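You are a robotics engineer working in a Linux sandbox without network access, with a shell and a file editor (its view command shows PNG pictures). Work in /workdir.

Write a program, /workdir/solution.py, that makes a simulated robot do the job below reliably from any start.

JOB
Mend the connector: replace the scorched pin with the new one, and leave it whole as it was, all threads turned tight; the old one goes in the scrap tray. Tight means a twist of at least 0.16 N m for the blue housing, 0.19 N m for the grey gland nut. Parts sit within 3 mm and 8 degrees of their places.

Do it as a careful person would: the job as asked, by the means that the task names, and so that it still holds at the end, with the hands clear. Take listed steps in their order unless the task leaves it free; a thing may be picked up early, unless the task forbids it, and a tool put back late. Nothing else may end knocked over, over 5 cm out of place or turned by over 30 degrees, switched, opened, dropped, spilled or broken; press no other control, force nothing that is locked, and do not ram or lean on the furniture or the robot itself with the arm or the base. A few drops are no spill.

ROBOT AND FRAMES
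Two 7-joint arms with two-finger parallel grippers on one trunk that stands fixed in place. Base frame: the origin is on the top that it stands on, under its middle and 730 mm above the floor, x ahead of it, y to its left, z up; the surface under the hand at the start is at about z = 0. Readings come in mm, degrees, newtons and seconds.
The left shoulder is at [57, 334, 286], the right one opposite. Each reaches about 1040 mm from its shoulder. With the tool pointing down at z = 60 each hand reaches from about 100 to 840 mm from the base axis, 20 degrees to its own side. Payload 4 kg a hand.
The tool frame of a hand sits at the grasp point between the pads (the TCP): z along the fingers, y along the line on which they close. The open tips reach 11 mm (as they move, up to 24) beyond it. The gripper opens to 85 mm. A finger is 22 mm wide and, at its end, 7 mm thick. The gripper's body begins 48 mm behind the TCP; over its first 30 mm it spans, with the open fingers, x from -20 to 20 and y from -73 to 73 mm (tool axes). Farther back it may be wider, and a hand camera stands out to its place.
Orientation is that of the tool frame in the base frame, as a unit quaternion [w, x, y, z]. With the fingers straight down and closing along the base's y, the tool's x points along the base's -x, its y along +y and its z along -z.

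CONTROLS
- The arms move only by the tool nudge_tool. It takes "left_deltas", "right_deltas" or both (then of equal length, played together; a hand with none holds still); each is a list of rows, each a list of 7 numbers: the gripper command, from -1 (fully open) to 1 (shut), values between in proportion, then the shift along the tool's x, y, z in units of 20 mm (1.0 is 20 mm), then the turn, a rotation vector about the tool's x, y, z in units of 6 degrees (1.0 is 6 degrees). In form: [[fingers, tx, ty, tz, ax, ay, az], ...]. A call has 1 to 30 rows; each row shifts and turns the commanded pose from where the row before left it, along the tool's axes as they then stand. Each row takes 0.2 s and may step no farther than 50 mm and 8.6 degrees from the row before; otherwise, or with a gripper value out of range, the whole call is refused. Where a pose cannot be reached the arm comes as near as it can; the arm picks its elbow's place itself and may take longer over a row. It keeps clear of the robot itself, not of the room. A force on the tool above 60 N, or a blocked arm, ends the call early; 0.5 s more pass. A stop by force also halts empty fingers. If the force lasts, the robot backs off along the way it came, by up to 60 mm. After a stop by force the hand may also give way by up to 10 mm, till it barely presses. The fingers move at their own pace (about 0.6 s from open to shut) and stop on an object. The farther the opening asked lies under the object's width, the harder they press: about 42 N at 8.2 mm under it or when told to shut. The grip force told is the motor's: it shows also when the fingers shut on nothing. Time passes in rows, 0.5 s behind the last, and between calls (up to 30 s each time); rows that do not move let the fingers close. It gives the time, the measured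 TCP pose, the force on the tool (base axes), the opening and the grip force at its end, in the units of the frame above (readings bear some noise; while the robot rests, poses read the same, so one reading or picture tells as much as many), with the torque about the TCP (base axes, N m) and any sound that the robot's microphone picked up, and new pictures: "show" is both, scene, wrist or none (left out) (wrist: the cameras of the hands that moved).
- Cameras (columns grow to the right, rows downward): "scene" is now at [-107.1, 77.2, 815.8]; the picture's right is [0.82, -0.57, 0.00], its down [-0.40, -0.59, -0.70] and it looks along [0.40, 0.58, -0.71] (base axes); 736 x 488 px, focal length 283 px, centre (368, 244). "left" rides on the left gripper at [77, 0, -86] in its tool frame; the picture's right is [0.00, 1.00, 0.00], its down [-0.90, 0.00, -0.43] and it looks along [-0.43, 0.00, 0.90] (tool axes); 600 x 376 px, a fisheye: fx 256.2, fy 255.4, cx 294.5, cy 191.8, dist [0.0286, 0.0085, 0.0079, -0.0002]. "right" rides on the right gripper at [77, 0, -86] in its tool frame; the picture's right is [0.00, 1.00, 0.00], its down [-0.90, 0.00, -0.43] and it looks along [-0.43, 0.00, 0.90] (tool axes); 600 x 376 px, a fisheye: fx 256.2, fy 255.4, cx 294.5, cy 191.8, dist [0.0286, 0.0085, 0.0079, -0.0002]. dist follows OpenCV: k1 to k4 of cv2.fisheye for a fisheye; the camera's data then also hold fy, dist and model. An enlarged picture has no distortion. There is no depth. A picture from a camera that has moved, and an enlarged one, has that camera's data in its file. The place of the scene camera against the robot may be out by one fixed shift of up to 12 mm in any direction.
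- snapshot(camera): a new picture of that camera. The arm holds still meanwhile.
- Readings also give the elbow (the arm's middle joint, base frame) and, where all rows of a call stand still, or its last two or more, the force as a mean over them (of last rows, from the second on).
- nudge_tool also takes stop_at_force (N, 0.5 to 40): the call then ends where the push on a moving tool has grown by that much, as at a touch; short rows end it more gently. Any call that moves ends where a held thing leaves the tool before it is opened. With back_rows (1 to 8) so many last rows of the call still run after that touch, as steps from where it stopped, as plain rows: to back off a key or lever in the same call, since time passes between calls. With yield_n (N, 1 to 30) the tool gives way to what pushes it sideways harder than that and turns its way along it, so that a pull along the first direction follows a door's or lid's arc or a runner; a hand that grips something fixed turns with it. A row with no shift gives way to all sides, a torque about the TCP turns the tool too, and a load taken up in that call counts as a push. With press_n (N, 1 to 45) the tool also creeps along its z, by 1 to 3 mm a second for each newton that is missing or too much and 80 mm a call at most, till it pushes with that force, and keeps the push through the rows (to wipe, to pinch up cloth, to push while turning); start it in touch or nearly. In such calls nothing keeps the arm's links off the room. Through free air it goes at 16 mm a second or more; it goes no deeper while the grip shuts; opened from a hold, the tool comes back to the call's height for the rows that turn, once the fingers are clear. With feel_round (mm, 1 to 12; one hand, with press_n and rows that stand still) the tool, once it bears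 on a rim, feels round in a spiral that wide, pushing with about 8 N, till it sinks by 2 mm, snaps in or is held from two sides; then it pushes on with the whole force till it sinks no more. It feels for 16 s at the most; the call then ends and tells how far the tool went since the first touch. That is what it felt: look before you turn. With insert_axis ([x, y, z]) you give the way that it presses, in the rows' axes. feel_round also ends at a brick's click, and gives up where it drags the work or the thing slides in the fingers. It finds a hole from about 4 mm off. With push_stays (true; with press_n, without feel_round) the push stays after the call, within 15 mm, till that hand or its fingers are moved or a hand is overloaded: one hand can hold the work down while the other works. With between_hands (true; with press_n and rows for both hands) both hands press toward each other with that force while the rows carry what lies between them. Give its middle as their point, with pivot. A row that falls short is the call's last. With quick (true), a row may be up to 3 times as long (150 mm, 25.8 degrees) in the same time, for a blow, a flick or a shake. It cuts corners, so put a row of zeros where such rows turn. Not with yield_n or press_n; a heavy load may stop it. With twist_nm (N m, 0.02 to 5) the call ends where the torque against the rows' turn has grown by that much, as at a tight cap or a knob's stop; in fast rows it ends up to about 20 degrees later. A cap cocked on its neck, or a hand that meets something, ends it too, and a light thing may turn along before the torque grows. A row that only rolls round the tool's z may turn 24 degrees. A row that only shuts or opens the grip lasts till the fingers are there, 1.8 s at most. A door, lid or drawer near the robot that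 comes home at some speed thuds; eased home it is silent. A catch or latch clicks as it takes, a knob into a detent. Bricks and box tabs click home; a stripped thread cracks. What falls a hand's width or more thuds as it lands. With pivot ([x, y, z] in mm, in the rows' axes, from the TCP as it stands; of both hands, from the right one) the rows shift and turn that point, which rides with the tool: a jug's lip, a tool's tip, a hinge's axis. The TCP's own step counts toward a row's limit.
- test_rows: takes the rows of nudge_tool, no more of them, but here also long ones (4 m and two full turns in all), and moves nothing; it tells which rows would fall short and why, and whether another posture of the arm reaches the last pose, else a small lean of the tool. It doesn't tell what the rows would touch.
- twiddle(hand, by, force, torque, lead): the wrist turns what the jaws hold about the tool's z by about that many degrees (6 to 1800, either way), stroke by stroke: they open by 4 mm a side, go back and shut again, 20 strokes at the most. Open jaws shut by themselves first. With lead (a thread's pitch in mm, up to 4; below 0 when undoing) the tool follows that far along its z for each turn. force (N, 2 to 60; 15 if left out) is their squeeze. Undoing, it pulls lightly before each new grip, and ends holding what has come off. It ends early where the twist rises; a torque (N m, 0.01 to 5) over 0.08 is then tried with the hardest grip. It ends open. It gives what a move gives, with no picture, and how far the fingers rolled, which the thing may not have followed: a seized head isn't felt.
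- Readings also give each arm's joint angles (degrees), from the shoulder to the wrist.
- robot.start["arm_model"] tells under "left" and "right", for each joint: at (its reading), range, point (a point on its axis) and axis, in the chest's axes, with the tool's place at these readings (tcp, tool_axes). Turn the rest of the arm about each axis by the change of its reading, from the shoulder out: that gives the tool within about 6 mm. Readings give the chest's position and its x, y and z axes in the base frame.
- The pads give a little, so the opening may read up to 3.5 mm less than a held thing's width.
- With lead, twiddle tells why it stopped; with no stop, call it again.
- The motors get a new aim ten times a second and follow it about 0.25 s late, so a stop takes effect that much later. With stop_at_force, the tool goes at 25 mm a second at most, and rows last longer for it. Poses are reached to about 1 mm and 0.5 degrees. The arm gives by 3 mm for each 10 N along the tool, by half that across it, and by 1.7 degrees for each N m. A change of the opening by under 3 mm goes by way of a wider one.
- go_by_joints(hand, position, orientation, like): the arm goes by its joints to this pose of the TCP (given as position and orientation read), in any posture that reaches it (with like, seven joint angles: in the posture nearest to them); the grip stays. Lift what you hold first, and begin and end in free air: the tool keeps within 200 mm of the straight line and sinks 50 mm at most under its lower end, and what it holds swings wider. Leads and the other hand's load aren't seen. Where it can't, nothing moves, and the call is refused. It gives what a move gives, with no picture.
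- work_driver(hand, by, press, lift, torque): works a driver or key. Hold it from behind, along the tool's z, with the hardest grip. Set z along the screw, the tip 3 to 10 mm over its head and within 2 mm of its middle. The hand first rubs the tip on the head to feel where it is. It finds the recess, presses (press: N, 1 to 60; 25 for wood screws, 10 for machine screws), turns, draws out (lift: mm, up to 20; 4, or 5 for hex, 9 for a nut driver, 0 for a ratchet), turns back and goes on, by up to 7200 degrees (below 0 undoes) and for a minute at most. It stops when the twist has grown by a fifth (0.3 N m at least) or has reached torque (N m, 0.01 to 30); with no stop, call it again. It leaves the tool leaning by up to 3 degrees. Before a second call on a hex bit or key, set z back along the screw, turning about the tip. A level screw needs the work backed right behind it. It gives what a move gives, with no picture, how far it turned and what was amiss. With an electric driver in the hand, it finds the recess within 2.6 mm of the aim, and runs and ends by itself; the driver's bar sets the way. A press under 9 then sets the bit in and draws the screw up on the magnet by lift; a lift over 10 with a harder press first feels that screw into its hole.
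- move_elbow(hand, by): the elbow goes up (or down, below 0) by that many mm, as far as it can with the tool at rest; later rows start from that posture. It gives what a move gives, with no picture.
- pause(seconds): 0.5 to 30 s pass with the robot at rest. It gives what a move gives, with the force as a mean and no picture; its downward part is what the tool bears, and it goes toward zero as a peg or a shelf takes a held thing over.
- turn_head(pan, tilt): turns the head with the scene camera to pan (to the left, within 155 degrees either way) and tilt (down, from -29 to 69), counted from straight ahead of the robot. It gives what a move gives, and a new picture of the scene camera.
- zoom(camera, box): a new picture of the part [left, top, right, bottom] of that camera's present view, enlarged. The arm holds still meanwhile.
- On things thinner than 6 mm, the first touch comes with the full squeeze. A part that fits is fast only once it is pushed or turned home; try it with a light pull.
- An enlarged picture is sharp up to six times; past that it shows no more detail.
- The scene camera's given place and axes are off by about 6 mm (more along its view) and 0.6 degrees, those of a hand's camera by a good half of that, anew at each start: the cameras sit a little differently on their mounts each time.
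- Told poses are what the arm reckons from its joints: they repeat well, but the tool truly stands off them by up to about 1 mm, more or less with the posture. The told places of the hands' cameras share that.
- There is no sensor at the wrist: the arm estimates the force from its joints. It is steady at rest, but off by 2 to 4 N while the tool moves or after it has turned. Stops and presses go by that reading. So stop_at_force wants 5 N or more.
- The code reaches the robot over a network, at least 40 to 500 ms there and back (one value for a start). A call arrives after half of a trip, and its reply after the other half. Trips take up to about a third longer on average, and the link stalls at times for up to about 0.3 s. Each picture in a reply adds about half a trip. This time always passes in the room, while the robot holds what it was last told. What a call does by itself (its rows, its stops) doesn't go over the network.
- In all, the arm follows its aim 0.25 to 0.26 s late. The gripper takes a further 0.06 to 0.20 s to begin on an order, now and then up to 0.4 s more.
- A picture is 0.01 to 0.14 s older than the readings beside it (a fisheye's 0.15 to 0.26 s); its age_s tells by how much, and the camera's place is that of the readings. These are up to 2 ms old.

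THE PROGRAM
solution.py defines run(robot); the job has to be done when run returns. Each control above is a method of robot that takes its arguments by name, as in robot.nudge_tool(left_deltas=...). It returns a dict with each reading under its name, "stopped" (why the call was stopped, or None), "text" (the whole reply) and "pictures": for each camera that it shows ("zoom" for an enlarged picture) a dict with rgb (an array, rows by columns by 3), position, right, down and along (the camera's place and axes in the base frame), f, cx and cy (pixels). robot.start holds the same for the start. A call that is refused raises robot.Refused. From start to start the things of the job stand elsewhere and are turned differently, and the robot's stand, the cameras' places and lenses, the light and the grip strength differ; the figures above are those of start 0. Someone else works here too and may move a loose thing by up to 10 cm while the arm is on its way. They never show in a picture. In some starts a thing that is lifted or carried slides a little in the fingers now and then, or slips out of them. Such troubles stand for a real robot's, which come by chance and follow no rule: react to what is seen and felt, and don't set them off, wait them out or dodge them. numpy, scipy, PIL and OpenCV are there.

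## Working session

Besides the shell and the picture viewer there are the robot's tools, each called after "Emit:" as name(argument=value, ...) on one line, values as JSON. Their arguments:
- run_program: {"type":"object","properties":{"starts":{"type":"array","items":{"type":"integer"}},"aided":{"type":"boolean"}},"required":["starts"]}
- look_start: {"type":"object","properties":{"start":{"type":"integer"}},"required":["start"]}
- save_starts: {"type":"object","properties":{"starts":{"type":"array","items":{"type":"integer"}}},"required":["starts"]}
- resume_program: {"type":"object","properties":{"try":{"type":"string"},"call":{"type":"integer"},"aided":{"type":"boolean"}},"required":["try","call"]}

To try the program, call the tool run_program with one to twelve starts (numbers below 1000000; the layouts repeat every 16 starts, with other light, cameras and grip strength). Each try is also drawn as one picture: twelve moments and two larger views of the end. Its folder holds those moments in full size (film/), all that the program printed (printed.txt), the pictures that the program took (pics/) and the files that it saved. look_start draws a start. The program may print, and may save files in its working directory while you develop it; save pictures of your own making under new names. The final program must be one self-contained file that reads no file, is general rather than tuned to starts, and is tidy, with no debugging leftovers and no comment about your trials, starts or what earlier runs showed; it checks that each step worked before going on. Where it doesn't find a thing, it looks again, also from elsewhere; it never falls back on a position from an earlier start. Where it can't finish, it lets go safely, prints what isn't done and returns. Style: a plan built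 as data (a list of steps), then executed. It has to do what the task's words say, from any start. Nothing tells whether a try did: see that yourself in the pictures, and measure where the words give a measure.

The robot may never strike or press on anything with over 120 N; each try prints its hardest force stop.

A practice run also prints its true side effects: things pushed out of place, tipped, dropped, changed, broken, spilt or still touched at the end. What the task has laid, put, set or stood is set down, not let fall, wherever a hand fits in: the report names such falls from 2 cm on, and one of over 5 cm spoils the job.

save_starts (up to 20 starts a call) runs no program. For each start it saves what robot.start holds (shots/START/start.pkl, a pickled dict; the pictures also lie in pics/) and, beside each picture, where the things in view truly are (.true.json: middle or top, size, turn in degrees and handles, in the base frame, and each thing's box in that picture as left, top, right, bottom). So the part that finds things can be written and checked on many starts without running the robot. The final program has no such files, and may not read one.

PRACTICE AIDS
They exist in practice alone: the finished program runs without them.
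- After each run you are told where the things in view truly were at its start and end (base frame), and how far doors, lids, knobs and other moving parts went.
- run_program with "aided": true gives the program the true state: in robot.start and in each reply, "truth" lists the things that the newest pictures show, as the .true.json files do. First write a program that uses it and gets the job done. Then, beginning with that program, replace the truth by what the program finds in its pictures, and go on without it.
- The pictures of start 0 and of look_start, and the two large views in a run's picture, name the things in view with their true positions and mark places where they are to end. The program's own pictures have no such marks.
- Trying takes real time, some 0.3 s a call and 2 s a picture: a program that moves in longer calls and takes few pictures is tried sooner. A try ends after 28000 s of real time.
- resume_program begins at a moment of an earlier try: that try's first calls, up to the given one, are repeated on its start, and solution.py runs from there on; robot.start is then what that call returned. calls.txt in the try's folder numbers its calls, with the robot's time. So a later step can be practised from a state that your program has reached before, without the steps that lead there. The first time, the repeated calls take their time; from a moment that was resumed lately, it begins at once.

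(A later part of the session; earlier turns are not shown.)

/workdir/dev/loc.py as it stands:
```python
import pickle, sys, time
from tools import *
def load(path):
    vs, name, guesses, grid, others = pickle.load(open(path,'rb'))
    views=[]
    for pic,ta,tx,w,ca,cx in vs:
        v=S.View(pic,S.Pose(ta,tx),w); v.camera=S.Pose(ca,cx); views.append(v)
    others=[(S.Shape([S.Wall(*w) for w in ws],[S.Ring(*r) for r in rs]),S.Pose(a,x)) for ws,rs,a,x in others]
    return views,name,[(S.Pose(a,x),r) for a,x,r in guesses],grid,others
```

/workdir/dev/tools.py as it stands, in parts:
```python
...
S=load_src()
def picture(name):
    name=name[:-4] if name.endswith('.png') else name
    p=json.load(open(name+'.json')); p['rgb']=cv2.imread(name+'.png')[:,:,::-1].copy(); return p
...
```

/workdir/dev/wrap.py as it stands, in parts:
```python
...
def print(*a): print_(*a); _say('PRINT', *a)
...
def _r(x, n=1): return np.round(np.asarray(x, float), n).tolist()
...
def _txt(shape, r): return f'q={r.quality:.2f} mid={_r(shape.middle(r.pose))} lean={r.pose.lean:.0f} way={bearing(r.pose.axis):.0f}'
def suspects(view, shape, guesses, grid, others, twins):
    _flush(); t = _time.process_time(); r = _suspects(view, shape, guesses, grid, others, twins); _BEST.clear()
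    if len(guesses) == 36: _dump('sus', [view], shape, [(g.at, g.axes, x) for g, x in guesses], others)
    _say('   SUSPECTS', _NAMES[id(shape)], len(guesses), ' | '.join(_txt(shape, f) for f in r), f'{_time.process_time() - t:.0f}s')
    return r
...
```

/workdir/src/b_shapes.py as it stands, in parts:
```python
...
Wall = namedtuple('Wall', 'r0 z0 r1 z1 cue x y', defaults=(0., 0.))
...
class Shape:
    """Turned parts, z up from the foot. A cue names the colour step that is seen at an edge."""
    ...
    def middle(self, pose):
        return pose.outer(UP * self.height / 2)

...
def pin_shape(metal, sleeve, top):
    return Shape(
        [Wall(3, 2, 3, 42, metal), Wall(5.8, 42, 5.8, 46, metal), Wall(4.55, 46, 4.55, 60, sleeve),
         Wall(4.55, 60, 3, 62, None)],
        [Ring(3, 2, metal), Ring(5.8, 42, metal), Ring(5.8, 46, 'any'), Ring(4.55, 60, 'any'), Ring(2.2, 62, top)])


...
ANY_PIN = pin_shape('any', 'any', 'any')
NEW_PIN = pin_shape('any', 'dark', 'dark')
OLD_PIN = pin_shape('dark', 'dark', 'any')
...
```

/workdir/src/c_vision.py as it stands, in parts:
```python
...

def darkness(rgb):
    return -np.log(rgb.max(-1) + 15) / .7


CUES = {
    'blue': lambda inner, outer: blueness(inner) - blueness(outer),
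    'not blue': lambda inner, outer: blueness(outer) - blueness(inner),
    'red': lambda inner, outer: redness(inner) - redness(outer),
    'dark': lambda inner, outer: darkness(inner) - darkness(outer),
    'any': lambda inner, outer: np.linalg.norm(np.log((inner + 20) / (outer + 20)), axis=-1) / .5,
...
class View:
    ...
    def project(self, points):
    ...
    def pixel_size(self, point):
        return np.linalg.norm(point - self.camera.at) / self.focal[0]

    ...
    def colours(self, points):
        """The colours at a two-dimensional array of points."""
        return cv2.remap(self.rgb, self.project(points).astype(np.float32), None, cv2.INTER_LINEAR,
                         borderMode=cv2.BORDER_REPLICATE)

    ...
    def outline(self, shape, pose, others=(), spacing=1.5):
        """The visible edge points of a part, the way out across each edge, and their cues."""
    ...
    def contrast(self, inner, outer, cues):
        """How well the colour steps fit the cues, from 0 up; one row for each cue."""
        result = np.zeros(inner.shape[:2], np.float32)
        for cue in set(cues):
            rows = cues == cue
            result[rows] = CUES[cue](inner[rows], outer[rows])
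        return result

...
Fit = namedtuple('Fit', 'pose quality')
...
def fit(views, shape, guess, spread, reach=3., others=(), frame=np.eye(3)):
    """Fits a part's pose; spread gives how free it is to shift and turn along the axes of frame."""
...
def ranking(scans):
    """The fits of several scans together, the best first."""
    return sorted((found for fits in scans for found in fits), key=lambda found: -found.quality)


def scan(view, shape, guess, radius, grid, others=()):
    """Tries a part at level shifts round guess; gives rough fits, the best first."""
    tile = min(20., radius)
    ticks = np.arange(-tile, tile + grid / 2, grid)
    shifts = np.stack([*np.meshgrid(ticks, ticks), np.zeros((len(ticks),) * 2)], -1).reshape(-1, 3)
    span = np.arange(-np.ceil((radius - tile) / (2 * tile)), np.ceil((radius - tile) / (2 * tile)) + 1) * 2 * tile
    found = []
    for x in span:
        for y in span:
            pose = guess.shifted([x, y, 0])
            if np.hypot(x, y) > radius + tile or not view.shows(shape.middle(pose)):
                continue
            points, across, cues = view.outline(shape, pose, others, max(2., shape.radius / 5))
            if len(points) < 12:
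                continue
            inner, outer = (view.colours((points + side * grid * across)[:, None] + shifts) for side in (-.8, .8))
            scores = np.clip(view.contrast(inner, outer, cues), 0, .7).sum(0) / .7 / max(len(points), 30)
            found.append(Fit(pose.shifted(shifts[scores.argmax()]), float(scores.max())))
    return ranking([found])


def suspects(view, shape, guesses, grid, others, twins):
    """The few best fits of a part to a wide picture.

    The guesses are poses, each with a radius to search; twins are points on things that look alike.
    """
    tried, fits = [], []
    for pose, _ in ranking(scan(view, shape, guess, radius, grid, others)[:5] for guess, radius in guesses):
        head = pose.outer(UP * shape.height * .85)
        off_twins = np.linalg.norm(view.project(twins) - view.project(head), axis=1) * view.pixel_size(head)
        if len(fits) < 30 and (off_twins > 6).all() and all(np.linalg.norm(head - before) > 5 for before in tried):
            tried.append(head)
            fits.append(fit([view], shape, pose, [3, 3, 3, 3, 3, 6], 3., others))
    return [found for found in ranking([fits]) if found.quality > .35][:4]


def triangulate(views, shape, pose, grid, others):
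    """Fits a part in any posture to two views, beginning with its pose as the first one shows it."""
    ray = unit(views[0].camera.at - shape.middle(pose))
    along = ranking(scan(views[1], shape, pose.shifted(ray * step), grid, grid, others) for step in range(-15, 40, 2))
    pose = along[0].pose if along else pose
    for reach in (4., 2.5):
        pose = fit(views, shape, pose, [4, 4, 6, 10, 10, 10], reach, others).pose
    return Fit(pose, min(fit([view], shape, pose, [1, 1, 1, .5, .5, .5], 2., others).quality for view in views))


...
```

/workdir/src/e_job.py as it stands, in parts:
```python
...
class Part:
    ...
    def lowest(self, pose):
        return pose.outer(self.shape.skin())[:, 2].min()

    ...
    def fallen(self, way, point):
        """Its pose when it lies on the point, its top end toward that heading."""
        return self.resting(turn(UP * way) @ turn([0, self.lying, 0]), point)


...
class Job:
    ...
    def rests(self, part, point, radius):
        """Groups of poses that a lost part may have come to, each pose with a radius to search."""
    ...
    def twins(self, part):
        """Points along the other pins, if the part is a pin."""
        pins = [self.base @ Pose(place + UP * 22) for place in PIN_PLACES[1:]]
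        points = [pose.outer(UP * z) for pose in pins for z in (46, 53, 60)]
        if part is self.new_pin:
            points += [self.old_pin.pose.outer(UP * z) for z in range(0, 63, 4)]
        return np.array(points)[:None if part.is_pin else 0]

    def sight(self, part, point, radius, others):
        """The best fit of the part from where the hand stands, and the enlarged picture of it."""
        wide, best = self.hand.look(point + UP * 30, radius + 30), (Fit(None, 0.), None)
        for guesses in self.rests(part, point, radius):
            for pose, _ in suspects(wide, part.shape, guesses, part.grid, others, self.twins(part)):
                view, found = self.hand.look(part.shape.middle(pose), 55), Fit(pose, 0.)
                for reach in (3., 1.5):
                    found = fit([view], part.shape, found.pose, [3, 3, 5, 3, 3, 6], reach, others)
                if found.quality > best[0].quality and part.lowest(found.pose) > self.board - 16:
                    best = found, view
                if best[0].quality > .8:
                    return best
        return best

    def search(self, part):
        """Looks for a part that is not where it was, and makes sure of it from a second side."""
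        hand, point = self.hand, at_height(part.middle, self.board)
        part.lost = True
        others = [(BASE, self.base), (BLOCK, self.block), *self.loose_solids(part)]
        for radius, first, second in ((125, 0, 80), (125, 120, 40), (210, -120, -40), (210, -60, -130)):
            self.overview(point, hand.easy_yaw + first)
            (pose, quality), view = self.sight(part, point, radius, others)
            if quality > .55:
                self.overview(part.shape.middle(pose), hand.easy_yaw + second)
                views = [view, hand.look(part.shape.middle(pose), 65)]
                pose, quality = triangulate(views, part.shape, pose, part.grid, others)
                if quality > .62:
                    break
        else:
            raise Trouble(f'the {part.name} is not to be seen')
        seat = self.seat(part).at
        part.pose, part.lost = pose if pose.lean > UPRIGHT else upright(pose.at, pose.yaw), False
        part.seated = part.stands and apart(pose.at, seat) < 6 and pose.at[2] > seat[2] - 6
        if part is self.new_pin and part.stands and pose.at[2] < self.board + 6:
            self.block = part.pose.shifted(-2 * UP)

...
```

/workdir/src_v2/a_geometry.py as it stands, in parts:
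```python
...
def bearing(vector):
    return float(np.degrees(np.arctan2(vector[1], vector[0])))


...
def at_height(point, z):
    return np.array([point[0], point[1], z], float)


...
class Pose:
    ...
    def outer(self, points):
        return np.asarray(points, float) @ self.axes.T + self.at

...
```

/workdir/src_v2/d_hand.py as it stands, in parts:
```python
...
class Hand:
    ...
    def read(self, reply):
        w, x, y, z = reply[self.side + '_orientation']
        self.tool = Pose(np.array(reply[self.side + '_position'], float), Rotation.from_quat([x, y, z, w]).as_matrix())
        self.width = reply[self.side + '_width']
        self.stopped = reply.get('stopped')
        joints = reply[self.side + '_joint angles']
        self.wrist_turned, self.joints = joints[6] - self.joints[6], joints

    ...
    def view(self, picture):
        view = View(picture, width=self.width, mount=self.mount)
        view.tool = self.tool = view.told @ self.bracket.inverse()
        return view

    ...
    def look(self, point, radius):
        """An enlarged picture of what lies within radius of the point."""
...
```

View /workdir/tmp/a.png

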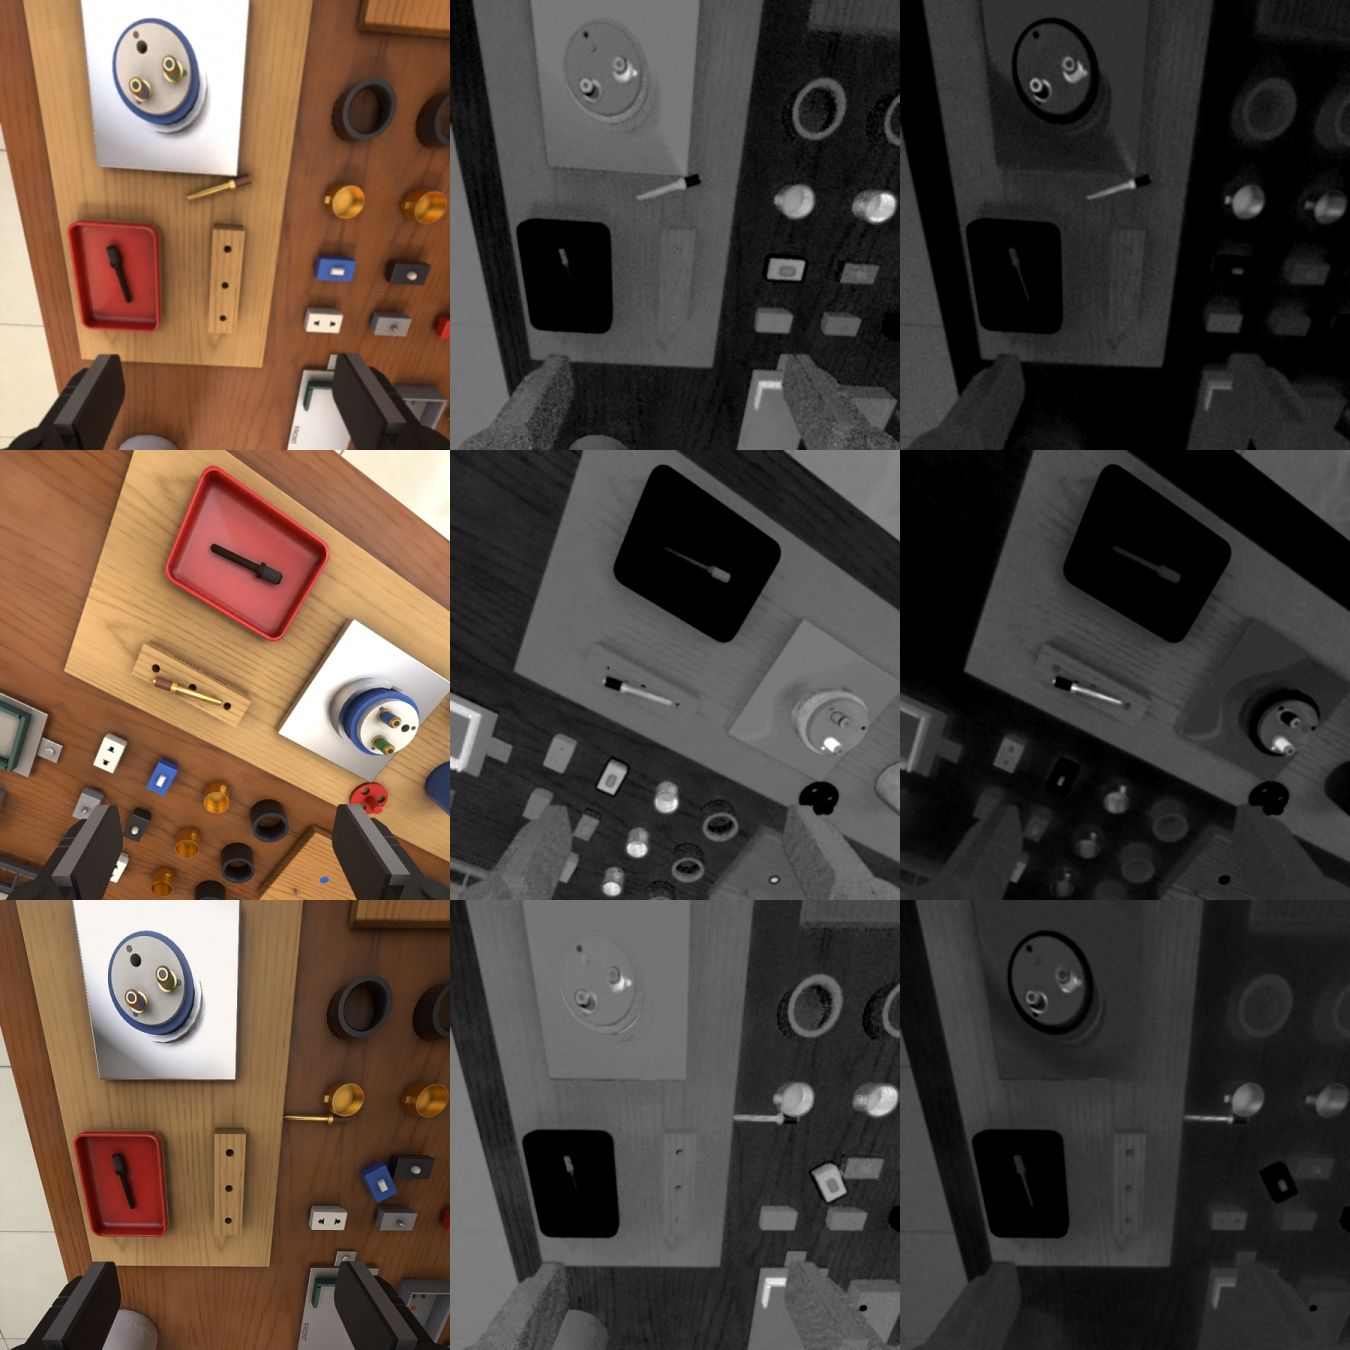

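```bash
cd /workdir && python3 - <<'EOF'
p='src/c_vision.py'; s=open(p).read()
s=s.replace('''def darkness(rgb):''','''def brassiness(rgb):
    return np.log(rgb + 10) @ np.float32([-2, 3, -1]) / .5


def darkness(rgb):''')
s=s.replace("""    'dark': lambda""","""    'brass': lambda inner, outer: brassiness(inner) - brassiness(outer),
    'dark': lambda""")
open(p,'w').write(s)
p='src/b_shapes.py'; s=open(p).read()
s=s.replace("NEW_PIN = pin_shape('any', 'dark', 'dark')","NEW_PIN = pin_shape('brass', 'dark', 'dark')")
open(p,'w').write(s)
EOF
cat > dev/s4.py <<'EOF'
from loc import *
from multiprocessing import Pool
UP=S.UP
TR={'029_start2':[378,539,15],'029_start3':[330,395,45],'029_start4':[432,382,5]}
def one(f):
    views,name,g,grid,o=load(f); v=views[0]; T=np.array(TR[f.split('/')[-2]],float)
    job=S.Job(None); part=job.new_pin; job.base=o[0][1]; job.block=o[1][1]
    o=[(S.BASE,job.base),(S.BLOCK,job.block)]+[(sh,p) for sh,(_,p) in zip([S.HOUSING,S.LINER,S.KEEPER,S.OLD_PIN],o[2:])]
    job.old_pin.pose=o[-1][1]; tw=job.twins(part)
    point=S.at_height(S.NEW_PIN.middle(g[0][0]),job.board); out=f[-22:]+f' r={g[0][2] if len(g[0])>2 else g[0][1]}'
    for gs in list(job.rests(part,point,g[0][1]))[3:]:
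        t=time.time(); r=[]; tried=[]
        for pose,q in S.ranking(S.scan(v, part.shape, guess, radius, 1.6, o)[:5] for guess, radius in gs):
            head = pose.outer(UP * 62 * .85)
            off = np.linalg.norm(v.project(tw) - v.project(head), axis=1) * v.pixel_size(head)
            if len(r) < 5 and (off > 6).all() and all(np.linalg.norm(head - b) > 8 for b in tried):
                tried.append(head); r.append((pose,q,S.fit([v], part.shape, pose, [3, 3, 3, 3, 3, 6], 3., o).quality))
        out+='  ['+' '.join(f"{'*' if np.linalg.norm(v.project(part.shape.middle(p))-v.project(T))<7 else ''}{q:.2f}/{q2:.2f}" for p,q,q2 in r)+f'] {time.time()-t:.0f}s'
    return out
if __name__=='__main__':
    fs=[]
    for s in TR: fs+=sorted(glob.glob(f'/workdir/runs/{s}/sus*.pkl'),key=lambda x:int(x.split('sus')[-1][:-4]))[:4]
    with Pool(2) as p:
        for r in p.imap(one,fs): print(r,flush=True)
EOF
cd dev; OMP_NUM_THREADS=1 python3 s4.py
```

```text
/029_start2/sus160.pkl r=125  [*0.46/0.46 0.40/0.48 0.39/0.39 0.38/0.31 0.38/0.55] 5s  [0.57/0.45 0.56/0.58 0.56/0.38 0.55/0.35 0.54/0.52] 26s
/029_start2/sus191.pkl r=125  [0.41/0.53 0.40/0.45 *0.40/0.39 0.40/0.43 0.39/0.51] 12s  [0.55/0.07 0.53/0.32 0.48/0.24 0.48/0.22 *0.47/0.45] 23s
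/029_start2/sus215.pkl r=210  [0.62/0.31 0.56/0.31 0.53/0.00 0.43/0.33 0.43/0.36] 10s  [0.67/0.43 0.59/0.45 0.59/0.00 0.58/0.57 0.58/0.00] 55s
/029_start2/sus228.pkl r=210  [0.41/0.52 0.40/0.52 0.39/0.60 0.38/0.25 0.38/0.54] 11s  [0.65/0.00 0.60/0.49 0.56/0.00 0.55/0.45 0.52/0.00] 49s
/029_start3/sus165.pkl r=125  [*0.47/0.48 0.47/0.31 0.44/0.36 0.42/0.31 0.41/0.48] 4s  [0.66/0.28 0.59/0.40 0.56/0.48 0.56/0.28 0.56/0.00] 23s
/029_start3/sus176.pkl r=125  [*0.47/0.57 0.45/0.46 0.42/0.39 0.41/0.28 0.39/0.36] 6s  [0.67/0.17 0.58/0.39 0.56/0.38 0.55/0.00 0.55/0.58] 28s
/029_start3/sus201.pkl r=210  [0.42/0.48 0.42/0.40 0.41/0.31 0.41/0.55 0.39/0.35] 9s  [0.65/0.51 0.63/0.39 0.59/0.33 0.56/0.48 0.55/0.00] 56s
/029_start3/sus216.pkl r=125  [0.46/0.26 *0.45/0.52 0.43/0.34 0.41/0.46 0.40/0.32] 5s  [0.66/0.27 0.59/0.43 0.58/0.47 0.57/0.00 0.57/0.29] 26s
/029_start4/sus163.pkl r=125  [0.49/0.37 0.43/0.49 0.43/0.45 0.42/0.41 0.37/0.19] 6s  [0.74/0.39 0.61/0.00 0.60/0.34 0.59/0.38 0.58/0.38] 27s
/029_start4/sus174.pkl r=125  [*0.52/0.31 0.50/0.49 0.49/0.40 0.45/0.33 0.43/0.26] 5s  [0.63/0.40 0.61/0.45 0.59/0.34 0.59/0.31 0.59/0.39] 27s
/029_start4/sus188.pkl r=210  [0.64/0.37 0.57/0.00 0.54/0.34 0.48/0.32 0.48/0.36] 9s  [0.68/0.36 0.67/0.51 0.61/0.39 0.58/0.30 0.58/0.30] 47s
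/029_start4/sus214.pkl r=125  [0.46/0.44 0.46/0.50 0.43/0.41 0.43/0.44 0.38/0.41] 5s  [0.76/0.43 0.60/0.30 0.59/0.35 0.59/0.38 0.59/0.00] 19s
```

```bash
cd /workdir && python3 - <<'EOF'
p='src/c_vision.py'; s=open(p).read()
s=s.replace("""            scores = np.clip(view.contrast(inner, outer, cues), 0, .7).sum(0) / .7 / max(len(points), 30)
""","""            clear = np.clip(view.contrast(inner, outer, cues) / .7, 0, 1)
            lopsided = np.linalg.norm((across - across.mean(0)).T @ clear, axis=0)
            scores = (clear.sum(0) - lopsided) / max(len(points), 30)
""")
open(p,'w').write(s)
EOF
cd dev; OMP_NUM_THREADS=1 python3 s4.py; python3 - <<'EOF'
from loc import *
views,name,g,grid,o=load('/workdir/runs/029_start2/sus160.pkl'); v=views[0]
job=S.Job(None); p=job.new_pin.fallen(-24,np.array([378.5,537,10.]))
p=S.fit([v],S.NEW_PIN,p,[3,3,3,3,3,6]).pose
P,A,C=v.outline(S.NEW_PIN,p,(),2.)
for d in (1,1.5,2,2.5):
    c=v.contrast(v.colours((P-d*A)[:,None]),v.colours((P+d*A)[:,None]),C)[:,0]
    print(d,{k:(int((C==k).sum()),round(float(np.clip(c[C==k]/.7,0,1).mean()),2)) for k in set(C)})
EOF
```

```text
/029_start2/sus160.pkl r=125  [*0.39/0.46 0.32/0.26 0.31/0.20 0.30/0.22 0.29/0.33] 6s  [0.53/0.40 0.51/0.39 0.50/0.00 *0.49/0.54 0.47/0.59] 23s
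/029_start2/sus191.pkl r=125  [0.36/0.33 0.32/0.22 0.30/0.31 0.29/0.19 0.29/0.29] 10s  [0.49/0.29 0.49/0.19 0.46/0.07 0.45/0.14 0.45/0.00] 22s
/029_start2/sus215.pkl r=210  [0.55/0.25 0.43/0.00 0.38/0.26 0.37/0.39 0.36/0.33] 8s  [0.61/0.41 0.56/0.45 0.55/0.47 0.52/0.00 0.52/0.53] 44s
/029_start2/sus228.pkl r=210  [0.35/0.25 0.34/0.33 0.33/0.28 0.32/0.24 *0.31/0.37] 8s  [0.51/0.49 0.48/0.00 0.48/0.00 0.46/0.02 0.44/0.00] 45s
/029_start3/sus165.pkl r=125  [*0.45/0.48 0.42/0.31 0.37/0.36 0.32/0.29 0.32/0.33] 4s  [0.53/0.44 0.52/0.48 0.51/0.08 0.51/0.30 0.50/0.43] 20s
/029_start3/sus176.pkl r=125  [*0.40/0.57 0.33/0.28 0.33/0.29 *0.30/0.31 0.30/0.24] 4s  [0.65/0.15 0.55/0.39 0.47/0.00 0.47/0.89 *0.46/0.47] 20s
/029_start3/sus201.pkl r=210  [0.39/0.40 0.37/0.37 0.37/0.29 0.36/0.36 0.34/0.28] 8s  [0.55/0.47 0.55/0.57 0.54/0.41 0.52/0.35 0.49/0.00] 44s
/029_start3/sus216.pkl r=125  [*0.41/0.52 0.40/0.31 0.36/0.34 0.34/0.28 0.31/0.20] 4s  [0.55/0.43 0.53/0.47 0.52/0.00 0.51/0.32 0.50/0.39] 25s
/029_start4/sus163.pkl r=125  [0.30/0.14 0.30/0.28 0.29/0.20 0.28/0.26 0.27/0.28] 5s  [0.61/0.37 0.57/0.00 0.56/0.35 0.54/0.42 *0.54/0.36] 20s
/029_start4/sus174.pkl r=125  [*0.50/0.31 0.41/0.33 0.38/0.46 *0.35/0.30 0.35/0.30] 4s  [0.58/0.34 *0.57/0.50 0.56/0.33 0.53/0.40 0.51/0.00] 21s
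/029_start4/sus188.pkl r=210  [0.60/0.37 0.44/0.32 0.44/0.31 0.43/0.42 0.41/0.29] 7s  [0.64/0.51 0.63/0.29 0.58/0.40 0.57/0.31 0.54/0.35] 46s
/029_start4/sus214.pkl r=125  [0.30/0.22 0.30/0.18 0.29/0.20 0.28/0.30 0.28/0.28] 6s  [0.57/0.35 0.55/0.00 0.54/0.36 *0.54/0.29 0.53/0.30] 21s
1 {np.str_('brass'): (59, 0.37), np.str_('dark'): (24, 0.27), np.str_('any'): (21, 0.83)}
1.5 {np.str_('brass'): (59, 0.51), np.str_('dark'): (24, 0.27), np.str_('any'): (21, 0.89)}
2 {np.str_('brass'): (59, 0.61), np.str_('dark'): (24, 0.26), np.str_('any'): (21, 0.93)}
2.5 {np.str_('brass'): (59, 0.66), np.str_('dark'): (24, 0.25), np.str_('any'): (21, 0.93)}
```

```bash
cd /workdir/dev && cat > s5.py <<'EOF'
from loc import *
from multiprocessing import Pool
UP=S.UP
TR={'029_start2':[378,539,15],'029_start3':[330,395,45],'029_start4':[432,382,5],'028_start7':[354,463,15]}
S.CUES['brown']=lambda i,o:S.brassiness(o)-S.brassiness(i)
A=S.Shape([S.Wall(3,4,3,42,'brass'),S.Wall(4.55,42,4.55,62,None)],[])
B=S.Shape([S.Wall(3,4,3,42,'brass'),S.Wall(4.55,46,4.55,62,'brown')],[])
def one(f):
    views,name,g,grid,o=load(f); v=views[0]; T=np.array(TR[f.split('/')[-2]],float)
    job=S.Job(None); part=job.new_pin; job.base=o[0][1]; job.block=o[1][1]
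    job.old_pin.pose=o[-1][1]; tw=job.twins(part)
    point=S.at_height(S.NEW_PIN.middle(g[0][0]),job.board); out=f[-22:]+f' r={g[0][1]}'
    gs=[(part.fallen(w,point),g[0][1]) for w in range(0,360,10)]
    for sh,grid in ((A,2.2),(B,2.2),(S.NEW_PIN,2.2)):
        t=time.time(); r=[]; tried=[]
        for pose,q in S.ranking(S.scan(v, sh, guess, radius, grid)[:5] for guess, radius in gs):
            head = pose.outer(UP * 62 * .85)
            off = np.linalg.norm(v.project(tw) - v.project(head), axis=1) * v.pixel_size(head)
            if len(r) < 4 and (off > 6).all() and all(np.linalg.norm(head - b) > 12 for b in tried):
                tried.append(head); r.append((pose,q))
        out+='  ['+' '.join(f"{'*' if np.linalg.norm(v.project(pose.outer(UP*25)*0+p.outer(UP*31))-v.project(T))<10 else ''}{q:.2f}" for p,q in r)+f'] {time.time()-t:.0f}s'
    return out
if __name__=='__main__':
    fs=[]
    for s in TR: fs+=sorted(glob.glob(f'/workdir/runs/{s}/sus*.pkl'),key=lambda x:int(x.split('sus')[-1][:-4]))[:4]
    with Pool(2) as p:
        for r in p.imap(one,fs): print(r,flush=True)
EOF
OMP_NUM_THREADS=1 timeout 550 python3 s5.py
```

```text
/029_start2/sus160.pkl r=125  [1.00 1.00 1.00 1.00] 3s  [0.75 0.75 0.74 0.73] 5s  [0.59 0.57 0.56 0.55] 8s
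/029_start2/sus191.pkl r=125  [1.00 0.97 0.85 0.67] 3s  [0.75 0.73 0.58 0.57] 4s  [0.51 *0.49 0.48 0.47] 9s
/029_start2/sus215.pkl r=210  [1.00 0.95 0.91 0.88] 6s  [0.78 0.72 0.72 0.72] 8s  [0.68 0.61 0.57 0.56] 22s
/029_start2/sus228.pkl r=210  [0.94 0.91 0.85 0.77] 6s  [0.74 0.68 0.63 0.62] 8s  [0.62 0.59 0.51 0.50] 21s
/029_start3/sus165.pkl r=125  [1.00 1.00 1.00 1.00] 3s  [0.73 0.72 0.72 0.71] 4s  [0.64 0.59 0.57 0.57] 9s
/029_start3/sus176.pkl r=125  [1.00 0.79 *0.75 0.74] 3s  [0.72 0.72 0.63 0.61] 4s  [0.66 *0.52 0.49 0.47] 10s
/029_start3/sus201.pkl r=210  [1.00 0.93 0.91 0.89] 7s  [0.76 0.72 0.72 0.65] 9s  [0.65 0.64 0.63 0.63] 22s
/029_start3/sus216.pkl r=125  [1.00 1.00 1.00 1.00] 3s  [0.73 0.73 0.72 0.71] 4s  [0.66 0.59 0.57 0.56] 10s
/029_start4/sus163.pkl r=125  [1.00 1.00 1.00 1.00] 4s  [0.81 0.76 0.75 0.74] 5s  [0.61 *0.61 0.60 0.59] 10s
/029_start4/sus174.pkl r=125  [1.00 1.00 0.95 0.92] 3s  [0.74 0.74 0.73 0.71] 4s  [0.63 *0.62 0.59 0.58] 10s
/029_start4/sus188.pkl r=210  [1.00 1.00 1.00 1.00] 7s  [0.79 0.74 0.73 0.73] 9s  [0.69 0.65 0.63 0.61] 20s
/029_start4/sus214.pkl r=125  [1.00 1.00 1.00 1.00] 3s  [0.81 0.76 *0.74 0.73] 4s  [0.62 *0.62 0.61 0.60] 9s
```

```bash
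cd /workdir && python3 - <<'EOF'
p='src/c_vision.py'; s=open(p).read()
s=s.replace("    return np.log(rgb + 10) @ np.float32([-2, 3, -1]) / .5\n","    return np.clip(np.log(rgb + 10) @ np.float32([-2, 3, -1]) / .25, 0, 1)\n")
open(p,'w').write(s)
EOF
cd dev; sed -i "s/^S.CUES\['brown'\].*/y=lambda c:np.clip(np.log(c+10)@np.float32([-2,3,-1])\/.4,-1,0)\nS.CUES['brown']=lambda i,o:y(o)-y(i)/" s5.py; OMP_NUM_THREADS=1 timeout 550 python3 s5.py
```

```text
/029_start2/sus160.pkl r=125  [0.41 0.39 *0.37 0.36] 4s  [0.30 0.30 0.30 *0.27] 5s  [*0.37 0.37 0.35 0.32] 10s
/029_start2/sus191.pkl r=125  [0.29 0.29 0.29 *0.28] 4s  [*0.24 0.23 0.21 0.21] 5s  [*0.34 0.32 0.31 0.30] 10s
/029_start2/sus215.pkl r=210  [0.32 0.31 0.28 0.26] 8s  [0.28 0.25 0.25 0.24] 10s  [0.50 0.45 0.42 0.40] 19s
/029_start2/sus228.pkl r=210  [0.28 0.27 0.26 0.25] 7s  [0.22 0.21 0.20 0.20] 9s  [0.59 0.51 0.45 0.41] 19s
/029_start3/sus165.pkl r=125  [0.85 *0.82 0.52 0.41] 3s  [0.63 *0.62 *0.55 0.45] 4s  [*0.57 0.55 0.45 0.40] 9s
/029_start3/sus176.pkl r=125  [0.78 *0.77 0.61 0.57] 3s  [*0.63 0.56 0.44 0.41] 5s  [*0.53 0.46 0.45 0.45] 10s
/029_start3/sus201.pkl r=210  [0.91 0.85 0.60 *0.56] 6s  [0.67 0.66 0.43 *0.42] 8s  [0.59 0.55 0.53 0.48] 23s
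/029_start3/sus216.pkl r=125  [0.87 *0.82 0.61 0.43] 3s  [*0.66 0.66 0.44 0.31] 4s  [0.56 *0.52 0.45 0.41] 9s
/029_start4/sus163.pkl r=125  [0.55 0.53 *0.51 0.50] 3s  [*0.45 0.41 0.40 0.36] 5s  [*0.40 0.39 0.37 0.37] 11s
/029_start4/sus174.pkl r=125  [0.54 0.53 *0.51 0.44] 3s  [*0.44 *0.39 0.38 0.32] 4s  [0.41 0.38 0.38 0.37] 9s
/029_start4/sus188.pkl r=210  [0.80 0.75 0.73 0.63] 7s  [0.63 0.59 0.55 0.47] 8s  [0.61 0.50 0.50 0.50] 19s
/029_start4/sus214.pkl r=125  [0.55 0.54 0.53 0.49] 3s  [*0.47 0.40 0.40 0.37] 4s  [*0.42 0.40 0.37 0.37] 9s
```

```bash
cd /workdir && python3 - <<'EOF'
p='src/c_vision.py'; s=open(p).read()
s=s.replace("np.clip(np.log(rgb + 10) @ np.float32([-2, 3, -1]) / .25, 0, 1)","np.clip((np.log(rgb + 10) @ np.float32([-2, 3, -1]) + .1) / .3, 0, 1)")
open(p,'w').write(s)
p='dev/s5.py'; s=open(p).read()
s=s.replace("for sh,grid in ((A,2.2),(B,2.2),(S.NEW_PIN,2.2)):","for sh,grid,lop in ((S.NEW_PIN,2.2,1),(S.NEW_PIN,2.2,0),(S.Shape(S.NEW_PIN.walls,[]),2.2,0),(S.Shape(S.NEW_PIN.walls,[]),2.2,1)):\n        S.LOP=lop").replace("len(r) < 4","len(r) < 6")
open(p,'w').write(s)
EOF
cd dev; sed -i 's/src=\x27\x27.join(open(f).read() for f in (files or sorted(glob.glob(\x27\/workdir\/src\/\*.py\x27))))/&; src=src.replace("- lopsided)","- lopsided*globals().get(\x27LOP\x27,1))")/' tools.py; OMP_NUM_THREADS=1 timeout 570 python3 s5.py | sed 's/0\././g'
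```

```text
/029_start2/sus16.pkl r=125  [*.54 .43 .39 .38 .35 .34] 10s  [*.59 .47 .40 .40 .40 .39] 10s  [*.57 .50 .42 .40 .39 .37] 6s  [*.53 *.44 .42 .40 .36 .33] 5s
/029_start2/sus191.pkl r=125  [*.49 .35 .35 .34 .33 .32] 10s  [*.54 .41 .39 .39 .39 .36] 10s  [*.55 .47 .41 .39 .37 *.35] 5s  [*.46 .42 .33 .33 .30 .27] 5s
/029_start2/sus215.pkl r=210  [.50 .45 .42 .40 .39 .39] 20s  [.58 .57 .55 .50 .46 .44] 19s  [*.45 .45 .44 .41 .37 .36] 10s  [.43 .41 *.39 .39 .38 .37] 10s
/029_start2/sus228.pkl r=210  [.59 .51 .45 .41 .41 .40] 19s  [.70 .60 .50 .49 .49 .43] 18s  [*.40 .36 .36 .34 .34 .33] 11s  [*.35 .34 .34 .33 *.33 .29] 10s
/029_start3/sus165.pkl r=125  [*.68 .63 .49 .47 .39 .38] 9s  [*.70 .68 .49 .45 .43 .43] 9s  [.79 *.78 .59 *.48 .44 .44] 5s  [.77 *.73 .59 *.57 .33 .33] 5s
/029_start3/sus176.pkl r=125  [*.59 .52 .49 .44 .43 .41] 9s  [*.65 .59 .54 .48 .48 .48] 9s  [.77 *.76 .60 .57 .55 .55] 5s  [*.75 .73 .56 .53 .50 .48] 6s
/029_start3/sus201.pkl r=210  [.55 .53 *.50 .49 .46 .45] 20s  [.61 .58 .57 .56 *.55 .53] 20s  [.72 .69 *.64 .60 .60 .54] 11s  [.67 *.59 .58 .57 .45 .44] 11s
/029_start3/sus216.pkl r=125  [*.64 .63 .46 .42 .41 .38] 9s  [*.68 .68 .50 .46 .43 .41] 10s  [.81 *.76 .59 *.48 .44 .43] 5s  [.81 *.75 .50 *.34 .32 *.32] 5s
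/029_start4/sus163.pkl r=125  [*.55 .43 .39 .38 .38 .37] 10s  [*.58 .49 .48 .44 .43 *.43] 10s  [*.70 .60 .54 .49 .49 .49] 5s  [*.68 .55 .47 .38 .36 .34] 5s
/029_start4/sus174.pkl r=125  [*.53 .42 .42 .40 .38 .36] 9s  [*.56 .48 *.45 .45 .44 .44] 9s  [*.65 *.57 .45 .45 .43 .42] 5s  [*.62 *.52 .41 .39 .38 .36] 6s
/029_start4/sus188.pkl r=210  [.56 .48 .47 *.45 .44 .42] 19s  [.64 .55 .52 .50 *.50 .49] 20s  [.68 .61 .56 *.46 .46 .43] 13s  [.55 .53 .52 .50 .43 *.42] 12s
/029_start4/sus214.pkl r=125  [*.56 .42 *.39 .39 .38 .38] 9s  [*.58 .49 .47 *.44 .44 .44] 10s  [*.70 .59 .57 .53 .49 .48] 6s  [*.69 .52 .47 .41 .39 .36] 6s
```

```bash
cd /workdir && python3 - <<'EOF'
p='src/c_vision.py'; s=open(p).read()
s=s.replace("""            clear = np.clip(view.contrast(inner, outer, cues) / .7, 0, 1)
            lopsided = np.linalg.norm((across - across.mean(0)).T @ clear, axis=0)
            scores = (clear.sum(0) - lopsided) / max(len(points), 30)
""","""            scores = np.clip(view.contrast(inner, outer, cues), 0, .7).sum(0) / .7 / max(len(points), 30)
""")
a=s.index('def suspects('); b=s.index('def triangulate(')
s=s[:a]+'''def suspects(view, shape, guesses, others, twins):
    """The likeliest poses of a part in a wide picture.

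    The guesses are poses, each with a radius to search; twins are points on things that look alike.
    """
    heads, poses = [], []
    for pose, quality in ranking(scan(view, shape, guess, radius, 2.2, others * (radius < 20))[:5] for guess, radius in guesses):
        head = pose.outer(UP * shape.height * .85)
        off_twins = np.linalg.norm(view.project(twins) - view.project(head), axis=1) * view.pixel_size(head)
        if len(poses) < 5 and quality > .25 and (off_twins > 6).all() and all(np.linalg.norm(head - h) > 10 for h in heads):
            heads.append(head)
            poses.append(pose)
    return poses


'''+s[b:]
open(p,'w').write(s)
p='src/b_shapes.py'; s=open(p).read()
s=s.replace("NEW_PIN = pin_shape('brass', 'dark', 'dark')\n","NEW_PIN = pin_shape('any', 'dark', 'dark')\nBRASS_PIN = pin_shape('brass', 'dark', 'dark')\n")
open(p,'w').write(s)
p='src/e_job.py'; s=open(p).read()
a=s.index('    def sight(self'); b=s.index('    def search(self')
s=s[:a]+'''    def sight(self, part, point, radius, others):
        """The best fit of the part from where the hand stands, and the enlarged picture of it."""
        wide, best = self.hand.look(point + UP * 30, radius + 30), (Fit(None, 0.), None)
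        for guesses in self.rests(part, point, radius):
            for pose in suspects(wide, BRASS_PIN if part is self.new_pin else part.shape, guesses, others, self.twins(part)):
                view = self.hand.look(part.shape.middle(pose), 55)
                for reach in (4., 2.):
                    pose, quality = fit([view], part.shape, pose, [3, 3, 5, 3, 3, 6], reach, others)
                if quality > best[0].quality and part.lowest(pose) > self.board - 16:
                    best = Fit(pose, quality), view
                if best[0].quality > .8:
                    return best
        return best

'''+s[b:]
open(p,'w').write(s)
p='/workdir/dev/wrap.py'; s=open(p).read()
s=s.replace("guesses, grid, others, twins)","guesses, others, twins)").replace("' | '.join(_txt(shape, f) for f in r)","' | '.join(f'{_r(shape.middle(p), 0)} L{p.lean:.0f} w{bearing(p.axis):.0f}' for p in r)")
open(p,'w').write(s)
EOF
sed -i "s/^_SLIP = .*/_SLIP = dict(p=1., low=45, high=70, kick=9, only=[('new pin', False)])/" dev/faults.py; ./build.sh dev/wrap.py dev/faults.py
```

```text
1575 solution.py
```

Emit:
run_program(starts=[5,6,7,8], aided=true)

```text
start 5: the program ran to its end; ended at 367 s after 270 calls; force stops 0; side effects: sb blue tipped; sb blue was pushed out of place; picture: runs/030_start5/film.png
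truly, at the start (base frame, mm): new pin middle [354.0, 424.0, 43.0], turned -135.0 degrees; black cord clamp middle [400.0, 548.0, 119.0], turned -135.0 degrees; blue shroud middle [399.0, 548.0, 49.0], turned -135.0 degrees; blue housing middle [400.0, 548.0, 105.0], turned -135.0 degrees; grey gland nut middle [400.0, 548.0, 143.0], turned -135.0 degrees; scrap top [251.0, 470.0, 14.0], turned -135.0 degrees; switch bar leaflet middle [513.0, -103.0, 133.0], turned -135.0 degrees; grey back box middle [346.0, 64.0, 13.0], turned -135.0 degrees; frame rest middle [410.0, 0.0, 5.0], turned -135.0 degrees; white face plate middle [332.0, -78.0, 15.0], turned -135.0 degrees; black grid middle [488.0, 78.0, 15.0], turned -135.0 degrees; steel holder middle [400.0, 548.0, 28.0], turned -135.0 degrees; cream dimmer knob middle [247.0, -71.0, 8.0], turned -135.0 degrees; repair work board middle [400.0, 548.0, 20.0], turned -135.0 degrees; red rocker middle [209.0, -32.0, 6.0], turned -135.0 degrees; black skirt ring middle [509.0, 431.0, 14.0], turned -135.0 degrees
truly, at the end (base frame, mm): new pin middle [412.0, 353.0, 5.0], turned 87.0 degrees; blue pin middle [387.0, 545.0, 63.0], turned -135.0 degrees; green pin middle [409.0, 539.0, 63.0], turned -135.0 degrees; red pin keeper middle [517.0, 564.0, 24.0], turned -135.0 degrees; white liner middle [419.0, 664.0, 25.0], turned 135.0 degrees; black cord clamp middle [419.0, 664.0, 46.0], turned 135.0 degrees; blue shroud middle [400.0, 548.0, 49.0], turned -135.0 degrees; blue housing middle [505.0, 651.0, 49.0], turned 156.0 degrees; grey gland nut middle [505.0, 651.0, 87.0], turned 156.0 degrees; scorched pin middle [255.0, 471.0, 19.0], turned 160.0 degrees; scrap top [251.0, 470.0, 14.0], turned -135.0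 degrees; switch bar leaflet middle [513.0, -103.0, 133.0], turned -135.0 degrees; blue switch module middle [406.0, 324.0, 11.0], turned -128.0 degrees; frame rest middle [410.0, 0.0, 5.0], turned -135.0 degrees; grey back box middle [346.0, 64.0, 13.0], turned -135.0 degrees; brass lamp shell middle [460.0, 382.0, 13.0], turned -135.0 degrees
FAULT slip ('new pin', False) 54
put in the new pin: the new pin slipped out of the fingers
put in the new pin: something is in the way of the hand
put in the new pin: there is no way to lay the new pin down
put in the new pin: there is no way to lay the new pin down
put in the new pin: there is no way to lay the new pin down
put in the new pin: there is no way to lay the new pin down
put in the new pin: there is no way to lay the new pin down
put in the new pin: there is no way to lay the new pin down
Not done: put in the new pin; put back the pin keeper; put back the liner with the cord clamp; put back the housing; screw the housing tight; screw the gland nut tight

start 6: the program ran to its end; ended at 613 s after 297 calls; force stops 0; side effects: none; picture: runs/030_start6/film.png
truly, at the start (base frame, mm): new pin middle [354.0, 424.0, 43.0], turned -135.0 degrees; black cord clamp middle [400.0, 548.0, 119.0], turned -135.0 degrees; blue shroud middle [399.0, 548.0, 49.0], turned -135.0 degrees; blue housing middle [400.0, 548.0, 105.0], turned -135.0 degrees; grey gland nut middle [400.0, 548.0, 143.0], turned -135.0 degrees; scrap top [251.0, 470.0, 14.0], turned -135.0 degrees; grey back box middle [346.0, 64.0, 13.0], turned -135.0 degrees; switch bar leaflet middle [513.0, -103.0, 133.0], turned -135.0 degrees; frame rest middle [410.0, 0.0, 5.0], turned -135.0 degrees; black grid middle [488.0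, 78.0, 15.0], turned -135.0 degrees; white face plate middle [332.0, -78.0, 15.0], turned -135.0 degrees; red switch module middle [481.0, 184.0, 13.0], turned -135.0 degrees; cream dimmer knob middle [247.0, -71.0, 8.0], turned -135.0 degrees; steel holder middle [400.0, 548.0, 28.0], turned -135.0 degrees; grey dimmer module middle [428.0, 237.0, 14.0], turned -135.0 degrees; red rocker middle [209.0, -32.0, 6.0], turned -135.0 degrees
truly, at the end (base frame, mm): new pin middle [404.0, 562.0, 63.0], turned 138.0 degrees; blue pin middle [388.0, 547.0, 63.0], turned -137.0 degrees; green pin middle [408.0, 540.0, 63.0], turned -139.0 degrees; black cord clamp middle [401.0, 549.0, 119.0], turned -123.0 degrees; blue shroud middle [400.0, 550.0, 49.0], turned -138.0 degrees; blue housing middle [400.0, 549.0, 105.0], turned 152.0 degrees; grey gland nut middle [400.0, 549.0, 143.0], turned 152.0 degrees; scorched pin middle [253.0, 475.0, 19.0], turned 148.0 degrees; scrap top [251.0, 470.0, 14.0], turned -135.0 degrees; steel holder middle [400.0, 549.0, 28.0], turned -138.0 degrees; grey back box middle [346.0, 64.0, 13.0], turned -135.0 degrees; repair work board middle [400.0, 549.0, 20.0], turned -135.0 degrees; switch bar leaflet middle [513.0, -103.0, 133.0], turned -135.0 degrees; frame rest middle [410.0, 0.0, 5.0], turned -135.0 degrees; black grid middle [488.0, 78.0, 15.0], turned -135.0 degrees; white face plate middle [332.0, -78.0, 15.0], turned -135.0 degrees
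FAULT slip ('new pin', False) 59
put in the new pin: the new pin slipped out of the fingers
The connector is mended and the scorched pin lies in the scrap tray.

start 7: the program ran to its end; ended at 500 s after 270 calls; force stops 0; side effects: none; picture: runs/030_start7/film.png
truly, at the start (base frame, mm): new pin middle [354.0, 424.0, 43.0], turned -135.0 degrees; black cord clamp middle [400.0, 548.0, 119.0], turned -135.0 degrees; blue shroud middle [399.0, 548.0, 49.0], turned -135.0 degrees; blue housing middle [400.0, 548.0, 105.0], turned -135.0 degrees; grey gland nut middle [400.0, 548.0, 143.0], turned -135.0 degrees; scrap top [251.0, 470.0, 14.0], turned -135.0 degrees; grey back box middle [346.0, 64.0, 13.0], turned -135.0 degrees; frame rest middle [410.0, 0.0, 5.0], turned -135.0 degrees; switch bar leaflet middle [513.0, -103.0, 133.0], turned -135.0 degrees; black grid middle [488.0, 78.0, 15.0], turned -135.0 degrees; steel holder middle [400.0, 548.0, 28.0], turned -135.0 degrees; white face plate middle [332.0, -78.0, 15.0], turned -135.0 degrees; black skirt ring middle [509.0, 431.0, 14.0], turned -135.0 degrees; repair work board middle [400.0, 548.0, 20.0], turned -135.0 degrees; red switch module middle [481.0, 184.0, 13.0], turned -135.0 degrees; brass lamp shell middle [460.0, 382.0, 13.0], turned -135.0 degrees
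truly, at the end (base frame, mm): new pin middle [402.0, 562.0, 63.0], turned -137.0 degrees; blue pin middle [386.0, 545.0, 63.0], turned -136.0 degrees; green pin middle [407.0, 539.0, 63.0], turned -136.0 degrees; red pin keeper middle [398.0, 549.0, 92.0], turned -137.0 degrees; black cord clamp middle [399.0, 550.0, 119.0], turned -137.0 degrees; blue shroud middle [399.0, 549.0, 49.0], turned -136.0 degrees; blue housing middle [399.0, 549.0, 105.0], turned 155.0 degrees; grey gland nut middle [399.0, 549.0, 143.0], turned 155.0 degrees; scorched pin middle [251.0, 472.0, 19.0], turned 163.0 degrees; scrap top [250.0, 470.0, 14.0], turned -135.0 degrees; steel holder middle [399.0, 549.0, 28.0], turned -136.0 degrees; grey back box middle [346.0, 64.0, 13.0], turned -135.0 degrees; repair work board middle [399.0, 548.0, 20.0], turned -135.0 degrees; frame rest middle [410.0, 0.0, 5.0], turned -135.0 degrees; switch bar leaflet middle [513.0, -103.0, 133.0], turned -135.0 degrees; black grid middle [488.0, 78.0, 15.0], turned -135.0 degrees
FAULT slip ('new pin', False) 53
put in the new pin: the new pin slipped out of the fingers
The connector is mended and the scorched pin lies in the scrap tray.

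start 8: the program ran to its end; ended at 440 s after 292 calls; force stops 0; side effects: none; picture: runs/030_start8/film.png
truly, at the start (base frame, mm): new pin middle [354.0, 424.0, 43.0], turned -135.0 degrees; black cord clamp middle [400.0, 548.0, 119.0], turned -135.0 degrees; blue shroud middle [399.0, 548.0, 49.0], turned -135.0 degrees; blue housing middle [400.0, 548.0, 105.0], turned -135.0 degrees; grey gland nut middle [400.0, 548.0, 143.0], turned -135.0 degrees; scrap top [251.0, 470.0, 14.0], turned -135.0 degrees; switch bar leaflet middle [513.0, -103.0, 133.0], turned -135.0 degrees; grey back box middle [346.0, 64.0, 13.0], turned -135.0 degrees; frame rest middle [410.0, 0.0, 5.0], turned -135.0 degrees; white face plate middle [332.0, -78.0, 15.0], turned -135.0 degrees; black grid middle [488.0, 78.0, 15.0], turned -135.0 degrees; cream dimmer knob middle [247.0, -71.0, 8.0], turned -135.0 degrees; steel holder middle [400.0, 548.0, 28.0], turned -135.0 degrees; red rocker middle [209.0, -32.0, 6.0], turned -135.0 degrees; repair work board middle [400.0, 548.0, 20.0], turned -135.0 degrees; red switch module middle [481.0, 184.0, 13.0], turned -135.0 degrees
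truly, at the end (base frame, mm): new pin middle [376.0, 462.0, 15.0], turned 96.0 degrees; blue pin middle [387.0, 544.0, 63.0], turned -135.0 degrees; green pin middle [409.0, 539.0, 63.0], turned -135.0 degrees; red pin keeper middle [414.0, 664.0, 24.0], turned -164.0 degrees; white liner middle [518.0, 563.0, 25.0], turned -120.0 degrees; black cord clamp middle [518.0, 563.0, 46.0], turned -120.0 degrees; blue shroud middle [399.0, 548.0, 49.0], turned -135.0 degrees; blue housing middle [501.0, 650.0, 49.0], turned 155.0 degrees; grey gland nut middle [501.0, 650.0, 87.0], turned 155.0 degrees; scorched pin middle [251.0, 470.0, 19.0], turned 148.0 degrees; scrap top [251.0, 470.0, 14.0], turned -135.0 degrees; switch bar leaflet middle [513.0, -103.0, 133.0], turned -135.0 degrees; grey back box middle [346.0, 64.0, 13.0], turned -135.0 degrees; frame rest middle [410.0, 0.0, 5.0], turned -135.0 degrees; steel holder middle [400.0, 548.0, 28.0], turned -135.0 degrees; white face plate middle [332.0, -78.0, 15.0], turned -135.0 degrees
FAULT slip ('new pin', False) 61
put in the new pin: the new pin slipped out of the fingers
put in the new pin: the new pin lies where the hand cannot get at it
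put in the new pin: the new pin lies where the hand cannot get at it
put in the new pin: the new pin lies where the hand cannot get at it
put in the new pin: the new pin lies where the hand cannot get at it
put in the new pin: the new pin lies where the hand cannot get at it
put in the new pin: the new pin lies where the hand cannot get at it
put in the new pin: the new pin lies where the hand cannot get at it
Not done: put in the new pin; put back the pin keeper; put back the liner with the cord clamp; put back the housing; screw the housing tight; screw the gland nut tight
```

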